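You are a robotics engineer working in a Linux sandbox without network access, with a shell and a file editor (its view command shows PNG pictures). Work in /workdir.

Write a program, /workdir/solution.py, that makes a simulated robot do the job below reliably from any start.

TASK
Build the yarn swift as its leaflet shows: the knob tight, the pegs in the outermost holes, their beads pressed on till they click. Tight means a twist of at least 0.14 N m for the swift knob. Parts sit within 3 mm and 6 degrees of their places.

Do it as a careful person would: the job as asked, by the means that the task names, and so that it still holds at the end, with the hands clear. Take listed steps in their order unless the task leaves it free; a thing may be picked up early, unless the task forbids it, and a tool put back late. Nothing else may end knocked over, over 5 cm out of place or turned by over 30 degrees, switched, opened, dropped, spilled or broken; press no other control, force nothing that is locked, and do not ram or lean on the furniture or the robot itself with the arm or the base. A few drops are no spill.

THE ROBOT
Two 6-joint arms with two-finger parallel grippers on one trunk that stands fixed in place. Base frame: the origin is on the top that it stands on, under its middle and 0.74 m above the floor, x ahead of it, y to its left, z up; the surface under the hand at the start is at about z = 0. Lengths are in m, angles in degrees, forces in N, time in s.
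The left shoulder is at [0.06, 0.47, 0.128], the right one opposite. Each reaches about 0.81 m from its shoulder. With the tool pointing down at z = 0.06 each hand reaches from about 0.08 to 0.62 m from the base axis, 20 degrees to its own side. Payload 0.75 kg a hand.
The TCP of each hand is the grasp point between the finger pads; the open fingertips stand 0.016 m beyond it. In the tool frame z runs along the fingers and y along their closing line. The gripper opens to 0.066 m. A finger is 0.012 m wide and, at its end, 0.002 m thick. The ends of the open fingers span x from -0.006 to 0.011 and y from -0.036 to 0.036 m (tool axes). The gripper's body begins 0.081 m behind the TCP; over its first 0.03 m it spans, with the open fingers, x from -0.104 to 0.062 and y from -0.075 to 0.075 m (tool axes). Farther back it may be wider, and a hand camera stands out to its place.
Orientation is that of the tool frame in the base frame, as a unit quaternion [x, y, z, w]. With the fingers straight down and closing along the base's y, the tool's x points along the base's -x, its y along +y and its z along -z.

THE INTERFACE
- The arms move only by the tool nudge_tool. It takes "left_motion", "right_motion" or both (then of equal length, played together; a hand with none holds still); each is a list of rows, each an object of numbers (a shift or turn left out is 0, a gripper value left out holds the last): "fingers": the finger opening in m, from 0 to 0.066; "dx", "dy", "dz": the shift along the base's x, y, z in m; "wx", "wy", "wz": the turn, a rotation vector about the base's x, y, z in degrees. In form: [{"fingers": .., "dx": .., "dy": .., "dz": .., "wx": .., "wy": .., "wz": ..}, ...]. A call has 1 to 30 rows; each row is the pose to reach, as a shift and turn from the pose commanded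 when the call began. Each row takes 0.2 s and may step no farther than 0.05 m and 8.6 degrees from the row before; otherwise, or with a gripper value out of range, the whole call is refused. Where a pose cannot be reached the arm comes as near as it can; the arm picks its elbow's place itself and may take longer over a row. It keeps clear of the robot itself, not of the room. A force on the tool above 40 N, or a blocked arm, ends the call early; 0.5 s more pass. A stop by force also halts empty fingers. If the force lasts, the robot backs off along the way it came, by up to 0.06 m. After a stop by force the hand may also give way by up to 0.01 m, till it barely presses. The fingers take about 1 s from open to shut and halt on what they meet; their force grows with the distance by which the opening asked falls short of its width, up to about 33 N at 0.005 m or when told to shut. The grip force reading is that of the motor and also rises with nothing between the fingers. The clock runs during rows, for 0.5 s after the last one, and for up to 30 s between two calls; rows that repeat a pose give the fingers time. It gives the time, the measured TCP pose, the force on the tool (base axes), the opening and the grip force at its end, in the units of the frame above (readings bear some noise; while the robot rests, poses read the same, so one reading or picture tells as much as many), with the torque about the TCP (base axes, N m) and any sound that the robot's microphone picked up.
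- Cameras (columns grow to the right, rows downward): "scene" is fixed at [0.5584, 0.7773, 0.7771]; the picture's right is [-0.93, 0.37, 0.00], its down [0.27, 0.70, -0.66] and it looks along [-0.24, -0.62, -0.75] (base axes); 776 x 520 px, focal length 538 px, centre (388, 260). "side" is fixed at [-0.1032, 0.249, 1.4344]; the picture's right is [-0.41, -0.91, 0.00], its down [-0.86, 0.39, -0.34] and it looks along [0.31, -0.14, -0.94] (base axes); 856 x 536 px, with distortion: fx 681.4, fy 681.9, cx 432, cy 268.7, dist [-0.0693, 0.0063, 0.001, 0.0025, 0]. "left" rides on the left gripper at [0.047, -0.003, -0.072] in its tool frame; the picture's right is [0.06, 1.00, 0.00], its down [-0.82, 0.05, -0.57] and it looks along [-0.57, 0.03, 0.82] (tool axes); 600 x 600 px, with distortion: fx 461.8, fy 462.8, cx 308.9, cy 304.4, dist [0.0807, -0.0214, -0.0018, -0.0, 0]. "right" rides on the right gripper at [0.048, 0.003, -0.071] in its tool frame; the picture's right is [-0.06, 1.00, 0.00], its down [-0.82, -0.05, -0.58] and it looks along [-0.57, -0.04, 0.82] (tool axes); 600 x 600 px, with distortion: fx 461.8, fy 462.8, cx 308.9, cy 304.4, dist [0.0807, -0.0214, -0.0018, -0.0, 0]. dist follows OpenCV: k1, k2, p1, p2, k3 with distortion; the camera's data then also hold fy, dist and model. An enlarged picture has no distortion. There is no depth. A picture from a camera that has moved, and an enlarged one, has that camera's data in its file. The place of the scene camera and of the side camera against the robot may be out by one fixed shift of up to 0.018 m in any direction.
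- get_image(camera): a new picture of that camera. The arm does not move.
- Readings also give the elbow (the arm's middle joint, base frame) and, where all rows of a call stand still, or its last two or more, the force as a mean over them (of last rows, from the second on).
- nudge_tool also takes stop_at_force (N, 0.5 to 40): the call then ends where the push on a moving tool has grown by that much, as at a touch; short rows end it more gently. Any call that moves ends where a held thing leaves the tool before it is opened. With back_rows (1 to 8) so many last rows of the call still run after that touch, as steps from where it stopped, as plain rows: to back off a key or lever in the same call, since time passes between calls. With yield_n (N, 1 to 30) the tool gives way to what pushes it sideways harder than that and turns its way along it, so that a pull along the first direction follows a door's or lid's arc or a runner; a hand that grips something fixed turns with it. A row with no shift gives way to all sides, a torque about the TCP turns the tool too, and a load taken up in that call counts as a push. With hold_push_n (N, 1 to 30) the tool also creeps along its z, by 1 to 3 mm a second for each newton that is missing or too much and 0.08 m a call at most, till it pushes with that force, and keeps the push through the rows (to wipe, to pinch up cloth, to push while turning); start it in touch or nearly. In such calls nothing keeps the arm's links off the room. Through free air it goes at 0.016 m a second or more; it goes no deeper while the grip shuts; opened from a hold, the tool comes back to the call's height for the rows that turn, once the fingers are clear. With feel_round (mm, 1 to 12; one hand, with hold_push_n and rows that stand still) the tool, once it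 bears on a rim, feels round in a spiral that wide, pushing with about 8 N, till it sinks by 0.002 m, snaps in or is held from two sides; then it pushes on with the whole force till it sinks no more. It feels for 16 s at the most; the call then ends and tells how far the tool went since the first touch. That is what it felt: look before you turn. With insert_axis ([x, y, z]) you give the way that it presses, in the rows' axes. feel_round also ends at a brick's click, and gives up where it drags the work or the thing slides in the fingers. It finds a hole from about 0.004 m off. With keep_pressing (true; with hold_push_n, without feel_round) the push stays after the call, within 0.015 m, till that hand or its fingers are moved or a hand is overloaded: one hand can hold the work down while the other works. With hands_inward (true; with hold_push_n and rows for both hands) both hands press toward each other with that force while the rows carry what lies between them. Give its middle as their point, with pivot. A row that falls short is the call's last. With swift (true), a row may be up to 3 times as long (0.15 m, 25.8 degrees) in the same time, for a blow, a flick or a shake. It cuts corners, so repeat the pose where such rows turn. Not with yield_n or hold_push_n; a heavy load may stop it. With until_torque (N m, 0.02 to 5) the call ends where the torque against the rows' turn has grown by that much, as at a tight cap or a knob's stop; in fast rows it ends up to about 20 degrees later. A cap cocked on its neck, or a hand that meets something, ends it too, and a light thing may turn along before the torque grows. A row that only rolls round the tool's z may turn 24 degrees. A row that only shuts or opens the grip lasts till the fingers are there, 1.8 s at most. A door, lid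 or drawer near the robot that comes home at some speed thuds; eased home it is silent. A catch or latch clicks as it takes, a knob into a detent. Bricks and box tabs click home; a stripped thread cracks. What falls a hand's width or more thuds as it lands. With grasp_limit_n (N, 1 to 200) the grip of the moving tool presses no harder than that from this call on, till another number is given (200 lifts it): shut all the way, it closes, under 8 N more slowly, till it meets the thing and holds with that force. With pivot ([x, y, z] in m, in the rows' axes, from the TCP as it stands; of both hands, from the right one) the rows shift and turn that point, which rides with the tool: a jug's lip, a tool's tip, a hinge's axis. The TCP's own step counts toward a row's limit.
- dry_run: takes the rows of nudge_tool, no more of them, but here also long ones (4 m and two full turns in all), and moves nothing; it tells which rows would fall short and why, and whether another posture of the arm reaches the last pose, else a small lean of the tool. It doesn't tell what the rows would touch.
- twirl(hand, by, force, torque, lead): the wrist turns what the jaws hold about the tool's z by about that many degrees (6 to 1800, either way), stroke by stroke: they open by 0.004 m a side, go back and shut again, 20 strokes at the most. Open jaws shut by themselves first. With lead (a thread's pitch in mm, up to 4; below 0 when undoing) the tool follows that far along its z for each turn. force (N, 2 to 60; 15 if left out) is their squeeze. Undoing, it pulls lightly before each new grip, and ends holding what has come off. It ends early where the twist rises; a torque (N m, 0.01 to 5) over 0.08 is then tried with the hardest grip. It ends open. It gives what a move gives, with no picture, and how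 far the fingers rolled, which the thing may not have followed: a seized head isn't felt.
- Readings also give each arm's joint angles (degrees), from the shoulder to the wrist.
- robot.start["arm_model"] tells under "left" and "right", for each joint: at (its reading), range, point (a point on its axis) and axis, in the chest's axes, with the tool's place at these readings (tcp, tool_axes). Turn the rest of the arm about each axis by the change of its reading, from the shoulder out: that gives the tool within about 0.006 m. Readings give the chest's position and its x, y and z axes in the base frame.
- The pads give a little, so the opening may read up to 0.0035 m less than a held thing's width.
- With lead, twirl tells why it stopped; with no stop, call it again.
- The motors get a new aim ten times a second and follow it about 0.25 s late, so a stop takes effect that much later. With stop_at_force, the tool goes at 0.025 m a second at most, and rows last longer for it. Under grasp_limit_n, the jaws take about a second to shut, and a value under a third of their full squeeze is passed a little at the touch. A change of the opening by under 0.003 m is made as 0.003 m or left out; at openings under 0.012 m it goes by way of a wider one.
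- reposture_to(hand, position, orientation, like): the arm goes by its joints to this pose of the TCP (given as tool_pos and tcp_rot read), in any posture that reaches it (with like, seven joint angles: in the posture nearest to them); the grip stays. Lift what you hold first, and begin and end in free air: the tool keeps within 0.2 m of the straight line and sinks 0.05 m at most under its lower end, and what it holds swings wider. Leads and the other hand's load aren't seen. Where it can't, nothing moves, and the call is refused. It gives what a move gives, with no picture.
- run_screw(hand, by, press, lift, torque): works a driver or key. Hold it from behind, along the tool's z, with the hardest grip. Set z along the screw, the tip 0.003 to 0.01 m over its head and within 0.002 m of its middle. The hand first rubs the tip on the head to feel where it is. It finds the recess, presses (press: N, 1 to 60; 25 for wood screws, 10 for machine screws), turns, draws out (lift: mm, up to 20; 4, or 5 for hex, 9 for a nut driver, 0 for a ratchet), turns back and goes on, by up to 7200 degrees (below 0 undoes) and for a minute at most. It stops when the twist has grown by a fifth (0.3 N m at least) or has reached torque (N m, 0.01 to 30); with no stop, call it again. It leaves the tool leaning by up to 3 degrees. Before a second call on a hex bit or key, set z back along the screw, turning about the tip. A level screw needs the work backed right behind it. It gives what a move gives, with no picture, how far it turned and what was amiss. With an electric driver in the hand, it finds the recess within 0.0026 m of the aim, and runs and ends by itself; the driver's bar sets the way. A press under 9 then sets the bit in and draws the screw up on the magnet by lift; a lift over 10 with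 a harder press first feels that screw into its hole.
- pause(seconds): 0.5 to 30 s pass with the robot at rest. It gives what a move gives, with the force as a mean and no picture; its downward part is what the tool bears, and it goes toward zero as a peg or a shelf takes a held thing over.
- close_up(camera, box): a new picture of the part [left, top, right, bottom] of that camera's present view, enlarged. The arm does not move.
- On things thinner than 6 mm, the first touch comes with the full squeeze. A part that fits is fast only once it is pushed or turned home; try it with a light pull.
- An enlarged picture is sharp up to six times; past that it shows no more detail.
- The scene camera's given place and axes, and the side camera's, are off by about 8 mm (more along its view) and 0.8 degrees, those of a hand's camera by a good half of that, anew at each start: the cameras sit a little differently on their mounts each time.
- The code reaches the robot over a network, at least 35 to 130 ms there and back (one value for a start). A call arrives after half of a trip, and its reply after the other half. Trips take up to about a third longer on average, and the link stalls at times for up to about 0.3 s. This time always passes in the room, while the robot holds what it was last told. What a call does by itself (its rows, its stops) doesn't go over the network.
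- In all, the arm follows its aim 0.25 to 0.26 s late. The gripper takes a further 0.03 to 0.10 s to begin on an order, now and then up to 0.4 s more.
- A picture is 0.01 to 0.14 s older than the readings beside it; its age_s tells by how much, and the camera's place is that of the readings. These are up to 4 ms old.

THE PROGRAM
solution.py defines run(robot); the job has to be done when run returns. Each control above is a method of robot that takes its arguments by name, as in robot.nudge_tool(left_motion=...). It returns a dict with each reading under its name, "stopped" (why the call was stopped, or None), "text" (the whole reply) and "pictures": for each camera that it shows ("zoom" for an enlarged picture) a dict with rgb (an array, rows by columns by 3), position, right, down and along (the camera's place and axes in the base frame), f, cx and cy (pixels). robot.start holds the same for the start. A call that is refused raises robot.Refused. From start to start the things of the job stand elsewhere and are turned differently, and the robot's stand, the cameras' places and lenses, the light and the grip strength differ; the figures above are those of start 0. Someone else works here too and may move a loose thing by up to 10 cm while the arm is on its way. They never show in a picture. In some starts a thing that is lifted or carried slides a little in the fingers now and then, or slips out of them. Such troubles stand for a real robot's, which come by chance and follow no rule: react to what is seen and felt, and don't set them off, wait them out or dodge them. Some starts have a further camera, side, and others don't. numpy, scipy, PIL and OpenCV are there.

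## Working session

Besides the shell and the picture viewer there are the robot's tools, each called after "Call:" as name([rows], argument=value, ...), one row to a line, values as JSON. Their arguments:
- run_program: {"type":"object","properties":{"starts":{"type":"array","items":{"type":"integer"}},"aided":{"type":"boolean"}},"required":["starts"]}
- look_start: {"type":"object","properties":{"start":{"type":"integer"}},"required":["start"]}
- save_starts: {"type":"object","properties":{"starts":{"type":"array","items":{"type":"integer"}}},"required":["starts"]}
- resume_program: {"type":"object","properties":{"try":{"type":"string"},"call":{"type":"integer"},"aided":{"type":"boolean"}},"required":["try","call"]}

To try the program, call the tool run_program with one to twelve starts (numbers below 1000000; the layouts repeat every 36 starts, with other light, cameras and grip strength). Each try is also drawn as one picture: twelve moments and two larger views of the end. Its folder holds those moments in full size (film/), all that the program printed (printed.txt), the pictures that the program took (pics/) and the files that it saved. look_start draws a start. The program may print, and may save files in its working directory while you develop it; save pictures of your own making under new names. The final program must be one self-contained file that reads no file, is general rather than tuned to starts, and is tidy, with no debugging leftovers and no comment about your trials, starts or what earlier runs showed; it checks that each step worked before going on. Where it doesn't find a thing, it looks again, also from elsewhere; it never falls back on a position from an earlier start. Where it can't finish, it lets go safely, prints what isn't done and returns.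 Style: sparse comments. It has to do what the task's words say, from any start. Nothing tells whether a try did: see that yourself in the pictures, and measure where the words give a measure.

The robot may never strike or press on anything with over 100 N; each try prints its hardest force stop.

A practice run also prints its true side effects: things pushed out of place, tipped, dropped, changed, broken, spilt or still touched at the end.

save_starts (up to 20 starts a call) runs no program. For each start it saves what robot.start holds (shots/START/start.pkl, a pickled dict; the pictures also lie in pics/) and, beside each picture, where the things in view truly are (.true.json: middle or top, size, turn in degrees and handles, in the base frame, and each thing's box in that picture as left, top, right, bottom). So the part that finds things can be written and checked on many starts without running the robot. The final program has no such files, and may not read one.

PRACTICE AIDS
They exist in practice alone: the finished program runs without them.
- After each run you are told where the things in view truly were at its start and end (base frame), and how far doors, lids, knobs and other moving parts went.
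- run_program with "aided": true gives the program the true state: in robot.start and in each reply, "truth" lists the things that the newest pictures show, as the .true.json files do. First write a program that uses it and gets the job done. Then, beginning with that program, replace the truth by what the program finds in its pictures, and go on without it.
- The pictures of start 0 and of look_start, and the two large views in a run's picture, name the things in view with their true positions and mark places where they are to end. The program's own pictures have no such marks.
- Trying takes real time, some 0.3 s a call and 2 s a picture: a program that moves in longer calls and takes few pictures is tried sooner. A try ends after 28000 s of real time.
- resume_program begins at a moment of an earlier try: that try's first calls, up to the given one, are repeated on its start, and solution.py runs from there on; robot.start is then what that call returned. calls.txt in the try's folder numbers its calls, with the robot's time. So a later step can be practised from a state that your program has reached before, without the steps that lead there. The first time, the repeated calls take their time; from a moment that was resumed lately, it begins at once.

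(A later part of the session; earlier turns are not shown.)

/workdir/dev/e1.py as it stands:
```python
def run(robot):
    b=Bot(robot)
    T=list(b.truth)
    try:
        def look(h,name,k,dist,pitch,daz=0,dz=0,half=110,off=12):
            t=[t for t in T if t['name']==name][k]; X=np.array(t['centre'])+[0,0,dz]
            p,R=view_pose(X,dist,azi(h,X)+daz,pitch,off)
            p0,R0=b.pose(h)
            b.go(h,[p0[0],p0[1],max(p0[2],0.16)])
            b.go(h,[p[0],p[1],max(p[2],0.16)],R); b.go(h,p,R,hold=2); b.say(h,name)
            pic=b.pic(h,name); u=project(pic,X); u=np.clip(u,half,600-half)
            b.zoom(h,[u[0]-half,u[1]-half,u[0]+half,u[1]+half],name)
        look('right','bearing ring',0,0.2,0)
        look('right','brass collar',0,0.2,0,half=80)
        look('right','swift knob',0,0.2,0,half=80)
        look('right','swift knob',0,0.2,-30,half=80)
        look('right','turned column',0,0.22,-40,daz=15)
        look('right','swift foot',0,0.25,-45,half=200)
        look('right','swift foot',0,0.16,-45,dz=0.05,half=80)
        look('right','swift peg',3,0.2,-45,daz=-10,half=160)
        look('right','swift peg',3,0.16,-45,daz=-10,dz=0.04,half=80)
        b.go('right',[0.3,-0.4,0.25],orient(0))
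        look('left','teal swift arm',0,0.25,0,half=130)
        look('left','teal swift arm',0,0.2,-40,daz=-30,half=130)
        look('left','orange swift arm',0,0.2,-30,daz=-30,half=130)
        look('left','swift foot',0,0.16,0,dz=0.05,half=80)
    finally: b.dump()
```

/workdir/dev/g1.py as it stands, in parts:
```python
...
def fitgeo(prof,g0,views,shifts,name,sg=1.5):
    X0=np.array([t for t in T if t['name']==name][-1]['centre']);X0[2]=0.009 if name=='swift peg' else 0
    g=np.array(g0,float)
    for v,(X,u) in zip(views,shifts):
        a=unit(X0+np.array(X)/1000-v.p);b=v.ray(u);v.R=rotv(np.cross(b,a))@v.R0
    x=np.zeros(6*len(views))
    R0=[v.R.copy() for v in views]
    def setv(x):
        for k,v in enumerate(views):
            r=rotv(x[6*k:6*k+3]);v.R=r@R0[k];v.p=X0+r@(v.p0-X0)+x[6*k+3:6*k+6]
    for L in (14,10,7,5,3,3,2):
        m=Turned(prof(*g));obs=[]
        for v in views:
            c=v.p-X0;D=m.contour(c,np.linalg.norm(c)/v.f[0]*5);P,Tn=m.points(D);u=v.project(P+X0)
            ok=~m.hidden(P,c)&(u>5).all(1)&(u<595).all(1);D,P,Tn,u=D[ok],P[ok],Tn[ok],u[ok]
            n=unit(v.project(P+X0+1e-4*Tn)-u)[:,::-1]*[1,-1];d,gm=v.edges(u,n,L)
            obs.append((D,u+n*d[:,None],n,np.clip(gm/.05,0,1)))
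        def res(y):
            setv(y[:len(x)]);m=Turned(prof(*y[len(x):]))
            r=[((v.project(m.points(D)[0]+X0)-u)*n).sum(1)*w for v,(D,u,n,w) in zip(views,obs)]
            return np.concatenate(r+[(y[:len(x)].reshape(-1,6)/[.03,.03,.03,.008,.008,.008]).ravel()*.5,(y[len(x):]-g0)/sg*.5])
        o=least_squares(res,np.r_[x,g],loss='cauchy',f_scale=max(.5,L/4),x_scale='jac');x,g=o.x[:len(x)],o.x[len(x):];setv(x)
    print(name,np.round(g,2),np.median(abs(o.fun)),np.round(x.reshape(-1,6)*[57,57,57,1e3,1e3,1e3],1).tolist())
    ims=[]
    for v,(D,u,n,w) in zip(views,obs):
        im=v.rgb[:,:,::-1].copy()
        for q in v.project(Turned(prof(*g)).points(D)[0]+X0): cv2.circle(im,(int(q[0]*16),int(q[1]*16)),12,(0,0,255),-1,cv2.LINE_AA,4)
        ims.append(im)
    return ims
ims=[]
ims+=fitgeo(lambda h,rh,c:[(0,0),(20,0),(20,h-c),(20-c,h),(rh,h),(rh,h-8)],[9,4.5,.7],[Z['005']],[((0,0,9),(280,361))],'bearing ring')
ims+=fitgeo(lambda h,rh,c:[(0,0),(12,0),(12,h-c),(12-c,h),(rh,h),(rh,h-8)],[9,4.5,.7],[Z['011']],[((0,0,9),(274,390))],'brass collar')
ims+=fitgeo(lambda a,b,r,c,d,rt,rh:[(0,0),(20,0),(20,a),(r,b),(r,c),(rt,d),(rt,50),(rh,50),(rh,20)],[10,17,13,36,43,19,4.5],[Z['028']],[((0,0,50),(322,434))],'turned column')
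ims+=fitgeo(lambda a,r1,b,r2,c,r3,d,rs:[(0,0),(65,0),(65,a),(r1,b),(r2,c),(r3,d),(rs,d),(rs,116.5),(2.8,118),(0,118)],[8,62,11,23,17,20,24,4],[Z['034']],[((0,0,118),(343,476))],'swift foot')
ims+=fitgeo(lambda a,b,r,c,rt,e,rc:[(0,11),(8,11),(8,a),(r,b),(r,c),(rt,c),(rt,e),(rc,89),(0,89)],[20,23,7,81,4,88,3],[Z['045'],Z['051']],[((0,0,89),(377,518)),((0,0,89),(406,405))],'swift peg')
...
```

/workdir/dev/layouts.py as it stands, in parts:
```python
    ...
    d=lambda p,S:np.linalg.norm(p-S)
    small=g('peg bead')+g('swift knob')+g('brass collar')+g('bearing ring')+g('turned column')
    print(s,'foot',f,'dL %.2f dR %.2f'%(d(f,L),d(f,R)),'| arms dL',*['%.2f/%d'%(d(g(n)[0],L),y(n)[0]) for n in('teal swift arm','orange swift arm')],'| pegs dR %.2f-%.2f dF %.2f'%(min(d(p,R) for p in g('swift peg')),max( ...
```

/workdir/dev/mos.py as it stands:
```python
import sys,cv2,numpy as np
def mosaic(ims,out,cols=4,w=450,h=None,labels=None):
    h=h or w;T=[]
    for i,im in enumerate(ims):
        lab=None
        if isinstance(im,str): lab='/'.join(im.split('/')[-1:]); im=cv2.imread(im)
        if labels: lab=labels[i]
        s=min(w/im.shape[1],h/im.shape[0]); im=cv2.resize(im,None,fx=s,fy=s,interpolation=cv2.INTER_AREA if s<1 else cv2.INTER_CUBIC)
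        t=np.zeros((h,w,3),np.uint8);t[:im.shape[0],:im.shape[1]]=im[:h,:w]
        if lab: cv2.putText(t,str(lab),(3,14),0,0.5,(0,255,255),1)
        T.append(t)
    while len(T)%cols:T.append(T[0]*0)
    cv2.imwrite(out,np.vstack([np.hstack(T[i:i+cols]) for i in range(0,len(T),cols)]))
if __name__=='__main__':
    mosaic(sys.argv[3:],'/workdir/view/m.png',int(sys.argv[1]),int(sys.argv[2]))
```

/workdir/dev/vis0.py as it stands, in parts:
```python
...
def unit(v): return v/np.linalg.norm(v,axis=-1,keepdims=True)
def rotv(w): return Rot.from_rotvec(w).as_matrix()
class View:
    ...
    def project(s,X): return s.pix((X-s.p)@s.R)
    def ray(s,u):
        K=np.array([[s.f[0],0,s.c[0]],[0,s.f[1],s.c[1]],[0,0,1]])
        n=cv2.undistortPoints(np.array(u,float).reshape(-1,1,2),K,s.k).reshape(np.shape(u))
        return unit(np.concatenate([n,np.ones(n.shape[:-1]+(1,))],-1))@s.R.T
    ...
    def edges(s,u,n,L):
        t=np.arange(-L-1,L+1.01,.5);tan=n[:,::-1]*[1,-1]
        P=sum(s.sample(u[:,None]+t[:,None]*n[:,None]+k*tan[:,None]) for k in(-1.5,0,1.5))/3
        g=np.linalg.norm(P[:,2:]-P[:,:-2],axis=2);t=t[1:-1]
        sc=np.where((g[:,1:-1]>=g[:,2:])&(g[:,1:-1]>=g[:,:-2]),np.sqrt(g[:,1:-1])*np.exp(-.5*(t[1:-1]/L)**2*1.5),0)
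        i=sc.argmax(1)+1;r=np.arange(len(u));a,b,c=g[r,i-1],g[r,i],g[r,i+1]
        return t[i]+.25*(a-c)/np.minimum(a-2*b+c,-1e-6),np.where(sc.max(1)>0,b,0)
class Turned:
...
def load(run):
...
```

View /workdir/view/m.png

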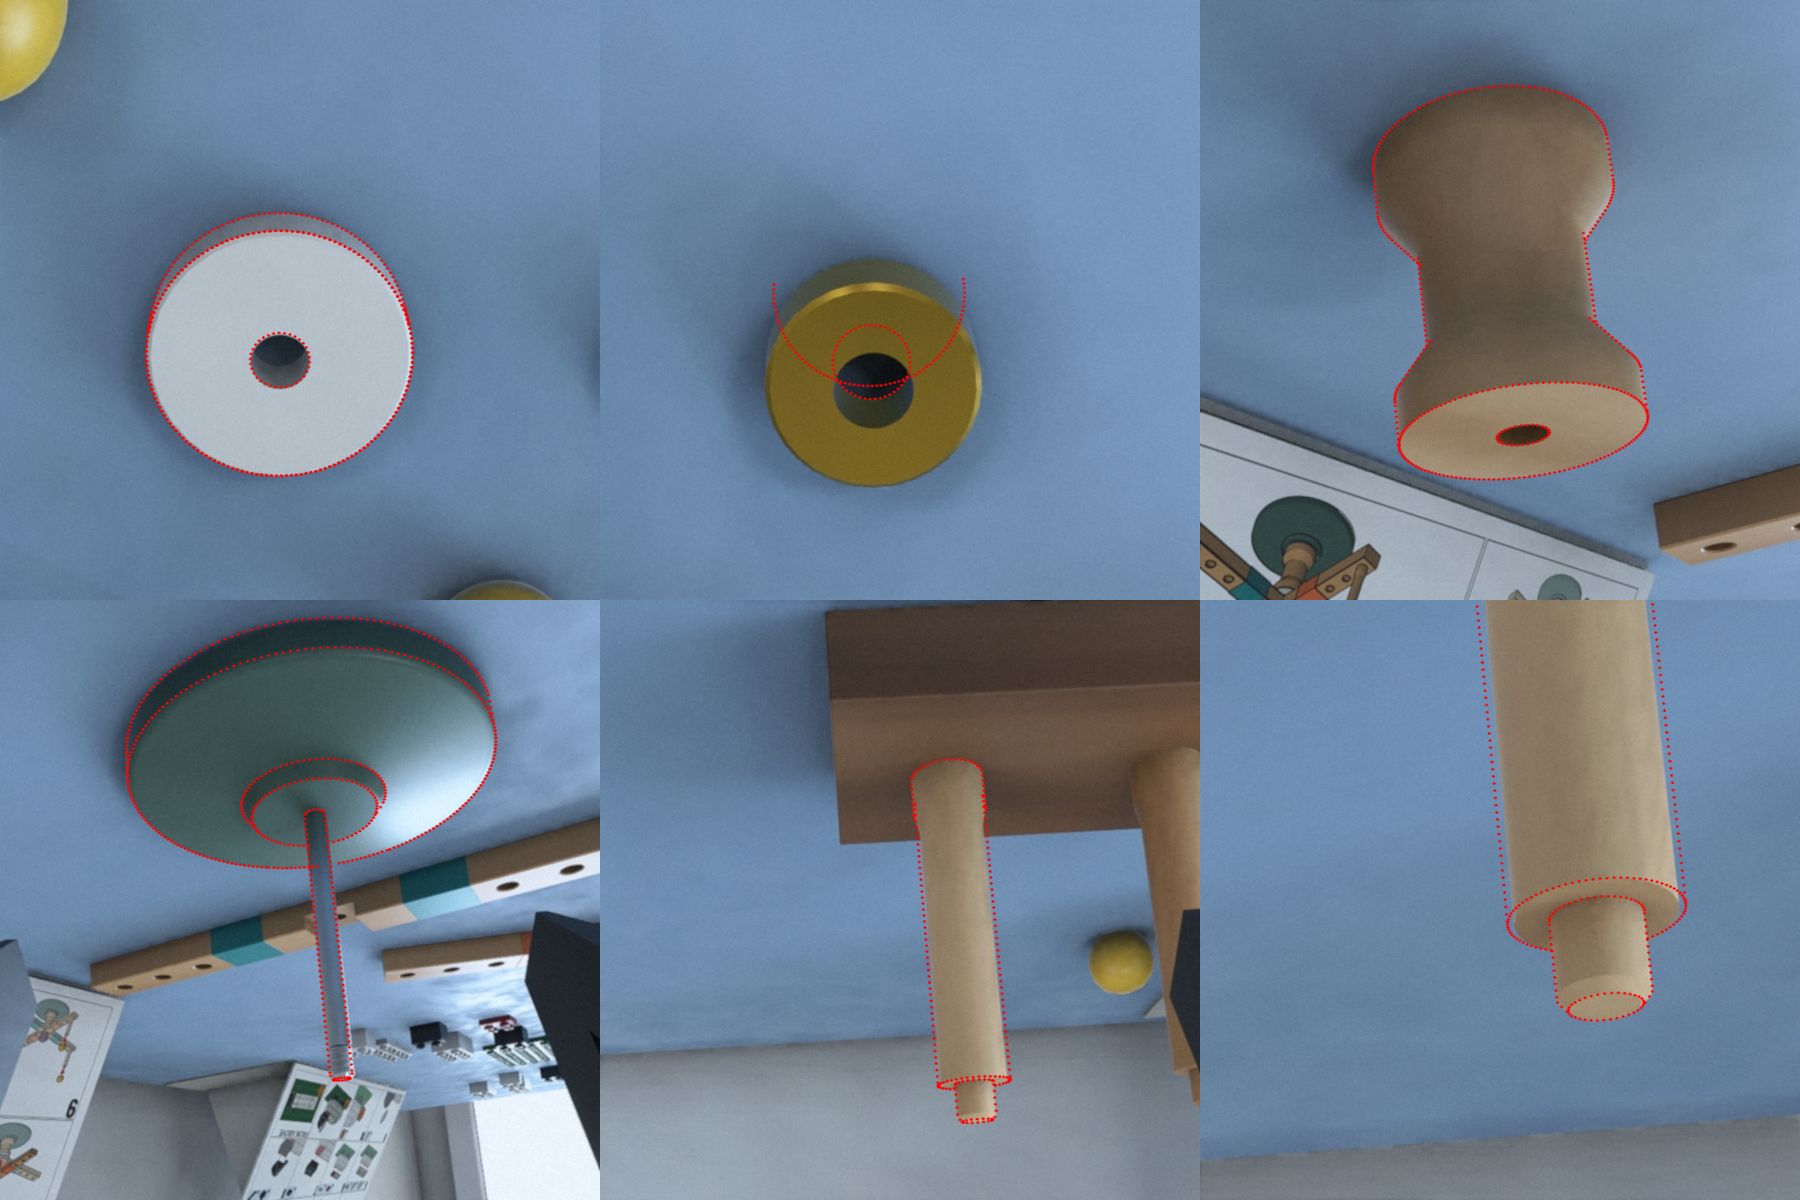

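```bash
cd /workdir; cat >> dev/vis0.py <<'E'
class Bar:
    def __init__(s,up,holes=(90,120,150),band=(40,70),rh=5.3,notch=14.5,rc=4.4):
        s.up=up;s.notch=notch/1000;seg=[];L,W,H=165,14,16;zc=8 if up else 16
        def add(a,b,n0,n1): seg.append(np.r_[a,b,n0,n1])
        for sx in(1,-1):
            for sy in(1,-1):
                add((sx*notch,sy*W,H),(sx*L,sy*W,H),(0,0,1),(0,sy,0));add((sx*notch,sy*W,0),(sx*L,sy*W,0),(0,0,-1),(0,sy,0))
                add((sx*L,sy*W,0),(sx*L,sy*W,H),(sx,0,0),(0,sy,0))
                for zz,nz in(((8,1),(0,-1)) if up else((16,1),(8,-1))): add((0,sy*W,zz),(sx*notch,sy*W,zz),(0,0,nz),(0,sy,0))
                for b in band: add((sx*b,sy*W,0),(sx*b,sy*W,H),(0,sy,0),(0,sy,0))
            add((sx*L,-W,H),(sx*L,W,H),(0,0,1),(sx,0,0));add((sx*L,-W,0),(sx*L,W,0),(0,0,-1),(sx,0,0))
            for b in band: add((sx*b,-W,H),(sx*b,W,H),(0,0,1),(0,0,1))
        s.seg=np.array(seg,float);s.seg[:,:6]/=1000
        s.holes=np.array([(0,zc,rc)]+[(sx*x,H,rh) for sx in(1,-1) for x in holes])/1000
    def inside(s,X,m=3e-4):
        x,y,z=abs(X[...,0]),abs(X[...,1]),X[...,2]
        return (x<.165-m)&(y<.014-m)&(z>m)&(z<.016-m)&~((x<s.notch+m)&((z>.008-m) if s.up else (z<.008+m)))
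    def contour(s,c,step):
        D=[]
        for j,g in enumerate(s.seg):
            f0,f1=(c-g[:3])@g[6:9]>0,(c-g[:3])@g[9:]>0;n=int(np.linalg.norm(g[3:6]-g[:3])/step)
            if f0!=f1 or (f0 and g[6:9]@g[9:]>0): D+=[(j,(m+.5)/n,0) for m in range(n)]
        for j,g in enumerate(s.holes): D+=[(j,a,1) for a in np.arange(16)*np.pi/8]
        return np.array(D)
    def points(s,D):
        j=D[:,0].astype(int);h=D[:,2]>0;g=s.seg[j];k=s.holes[np.where(h,j,0)];a=D[:,1]
        P=np.where(h[:,None],np.c_[k[:,0]+k[:,2]*np.cos(a),k[:,2]*np.sin(a),k[:,1]],g[:,:3]+(g[:,3:6]-g[:,:3])*D[:,1:2])
        return P,np.where(h[:,None],np.c_[-np.sin(a),np.cos(a),0*a],unit(g[:,3:6]-g[:,:3]))
    hidden=Turned.hidden
class Ball:
    def __init__(s,r=13,z=11): s.r=r/1000;s.o=np.array([0,0,z/1000])
    def inside(s,X,m=3e-4): return np.linalg.norm(X-s.o,axis=-1)<s.r-m
    def contour(s,c,step):
        n=int(np.clip(2*np.pi*s.r/step,16,200));return np.c_[np.tile(c,(n,1)),np.arange(n)*2*np.pi/n]
    def points(s,D):
        if not len(D): return np.zeros((0,3)),np.zeros((0,3))
        v=D[0,:3]-s.o;d=np.linalg.norm(v);v=v/d;a=unit(np.cross(v,[.3,.9,.1]));b=np.cross(v,a);c,sn=np.cos(D[:,3:]),np.sin(D[:,3:]);k=s.r/d
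        return s.o+s.r*(k*v+np.sqrt(1-k*k)*(c*a+sn*b)),-sn*a+c*b
    def hidden(s,P,c): return P[:,2]<0
MODELS={'bearing ring':Turned([(0,0),(20,0),(20,8.3),(19.3,9),(4.4,9),(4.4,8)]),
'brass collar':Turned([(0,0),(12,0),(12,8.3),(11.3,9),(4.4,9),(4.4,8)]),
'turned column':Turned([(0,0),(20,0),(20,8),(14,16),(14,34),(20,42),(20,50),(4.4,50),(4.4,49)]),
'swift foot':Turned([(0,0),(65,0),(65,9),(62,11),(26,17),(22.5,22),(3.9,22),(3.9,116.5),(2.8,118),(0,118)]),
'swift peg':Turned([(0,11),(8,11),(8,19),(7,23),(7,81),(4,81),(4,88),(3,89),(0,89)]),
'swift knob':Turned([(0,0),(15.5,0),(16.3,3),(16.3,17),(14,20),(0,20)]),
'peg bead':Ball(),'teal swift arm':Bar(True),'orange swift arm':Bar(False)}
class Obj:
    def __init__(s,t):
        s.name=t['name'];s.m=MODELS[s.name];s.p=np.array(t['centre'],float);s.p[2]=t['foot_top_z'][0];s.R=Rot.from_euler('z',t['yaw'],degrees=True).as_matrix()
def fmask(u):
    x,y=u[:,0],u[:,1]
    return (y>160)&((x<190-(np.maximum(y,260)-260)*.4)|(x>420+(np.maximum(y,260)-260)*.35))
def samples(v,o,px=6,others=()):
    c=(v.p-o.p)@o.R;D=o.m.contour(c,np.linalg.norm(c)/v.f[0]*px);P,Tn=o.m.points(D);X=P@o.R.T+o.p;u=v.project(X)
    ok=(u>5).all(1)&(u<595).all(1)&((X-v.p)@v.R[:,2]>.02)
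    if not v.zoom: ok&=~fmask(u)
    D,P,Tn,u,X=D[ok],P[ok],Tn[ok],u[ok],X[ok];ok=~o.m.hidden(P,c)
    for q in others:
        if q is not o and np.linalg.norm(q.p-o.p)<.22: ok&=~q.m.hidden((X-q.p)@q.R,(v.p-q.p)@q.R) if not isinstance(q.m,Ball) else True
    D,P,Tn,u,X=D[ok],P[ok],Tn[ok],u[ok],X[ok]
    return D,X,u,unit(v.project(X+1e-4*Tn@o.R.T)-u)[:,::-1]*[1,-1]
def coarse(v,u,n,S,blur=2.5):
    g=cv2.GaussianBlur(v.feat,(0,0),blur);gx,gy=cv2.Sobel(g,cv2.CV_32F,1,0)/8,cv2.Sobel(g,cv2.CV_32F,0,1)/8
    gx,gy=[np.pad(a,((S,S),(S,S),(0,0))) for a in(gx,gy)];acc=0
    for (x,y),(a,b) in zip(np.round(u).astype(int),n):
        sl=np.s_[y:y+2*S+1:2,x:x+2*S+1:2]
        e=np.linalg.norm(gx[sl]*a+gy[sl]*b,axis=2)-np.linalg.norm(gy[sl]*a-gx[sl]*b,axis=2);acc=acc+np.clip(e,0,.06)
    j,i=np.unravel_index(acc.argmax(),acc.shape);return np.array([2*i-S,2*j-S]),acc.max()/len(u)
def draw(v,objs):
    im=v.rgb[:,:,::-1].copy()
    for o in objs:
        for q in samples(v,o,5)[2]: cv2.circle(im,(int(q[0]*16),int(q[1]*16)),10,(0,0,255),-1,cv2.LINE_AA,4)
    return im
def fitcam(v,objs,Ls=(12,8,5,3,2,2)):
    for L in Ls:
        S=[samples(v,o,6,objs) for o in objs];X,u,n=[np.concatenate([s[k] for s in S]) for k in(1,2,3)]
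        d,g=v.edges(u,n,L);tg=u+n*d[:,None];w=np.clip(g/.06,0,1);p,R=v.p.copy(),v.R.copy()
        def res(x):
            v.p=p+x[3:];v.R=rotv(x[:3])@R
            return np.r_[((v.project(X)-tg)*n).sum(1)*w,(v.p-v.p0)/.01]
        o=least_squares(res,np.zeros(6),loss='cauchy',f_scale=max(.4,L/5),x_scale='jac');res(o.x)
    v.obs=[];i=0
    for s in S: k=len(s[0]);v.obs.append((s[0],tg[i:i+k],n[i:i+k],w[i:i+k]));i+=k
    return np.mean(abs(o.fun)<.5)
def align(v,objs,S=70):
    best=None
    for roll in(-4,-2,0,2,4):
        v.R=v.R0@rotv([0,0,np.radians(roll)])
        Sm=[samples(v,o,14) for o in objs];u,n=[np.concatenate([s[k] for s in Sm]) for k in(2,3)]
        sh,sc=coarse(v,u,n,S);m=u.mean(0)
        if best is None or sc>best[0]: best=(sc,rotv(np.cross(v.ray(m+sh),v.ray(m)))@v.R)
    v.R=best[1]
E
cat > dev/c1.py <<'E'
import sys;sys.path.insert(0,'/workdir/dev')
from vis0 import *
from mos import mosaic
LOG,V=load('/workdir/runs/005_start1')
objs=[Obj(t) for t in LOG[0][2]['truth'] if t['name'] in MODELS]
ims=[]
for v in [v for v in V if v.tag=='cal'][::5][:12]:
    align(v,objs);q=fitcam(v,objs)
    print(v.cam,round(q,2),(v.p-v.p0)*1000,Rot.from_matrix(v.R@v.R0.T).as_rotvec(degrees=True));ims.append(draw(v,objs))
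mosaic(ims,'/workdir/view/m.png',4,480)
E
time python3 dev/c1.py
```

```text
left 0.69 [-3.0924 -7.1698 -8.9354] [ 2.5177 -4.9856  5.5609]
left 0.67 [ 2.7162 -8.1744 -1.0703] [-1.3757 -4.4905  2.873 ]
left 0.71 [-10.2018 -10.9648   1.6317] [-0.9969 -5.0625  3.2456]
left 0.73 [-10.2128 -11.4637   2.2642] [-1.6382 -4.7855  2.6932]
left 0.62 [ -2.0432 -11.5118  -3.5052] [ 1.0686 -5.7864  4.1875]
left 0.71 [ 1.102  -6.4129 -6.2361] [ 0.4922 -5.4425  3.6182]
right 0.54 [-0.365  -5.5349 -4.7338] [-0.3401  2.3384 -2.0464]
right 0.57 [ 2.4818 -2.1698 -2.9702] [-0.1442  2.7748 -1.5671]
right 0.58 [ 8.1449 -5.0147 -2.6166] [-0.0916  2.9138 -1.3186]
right 0.49 [ 0.4306 -4.8846 -3.8108] [-0.5948  2.5721 -1.6876]
right 0.51 [-0.9454 -7.7943 -7.0265] [-0.2236  2.6489 -2.1675]
real	0m11.337s
user	0m10.383s
sys	0m0.881s
```

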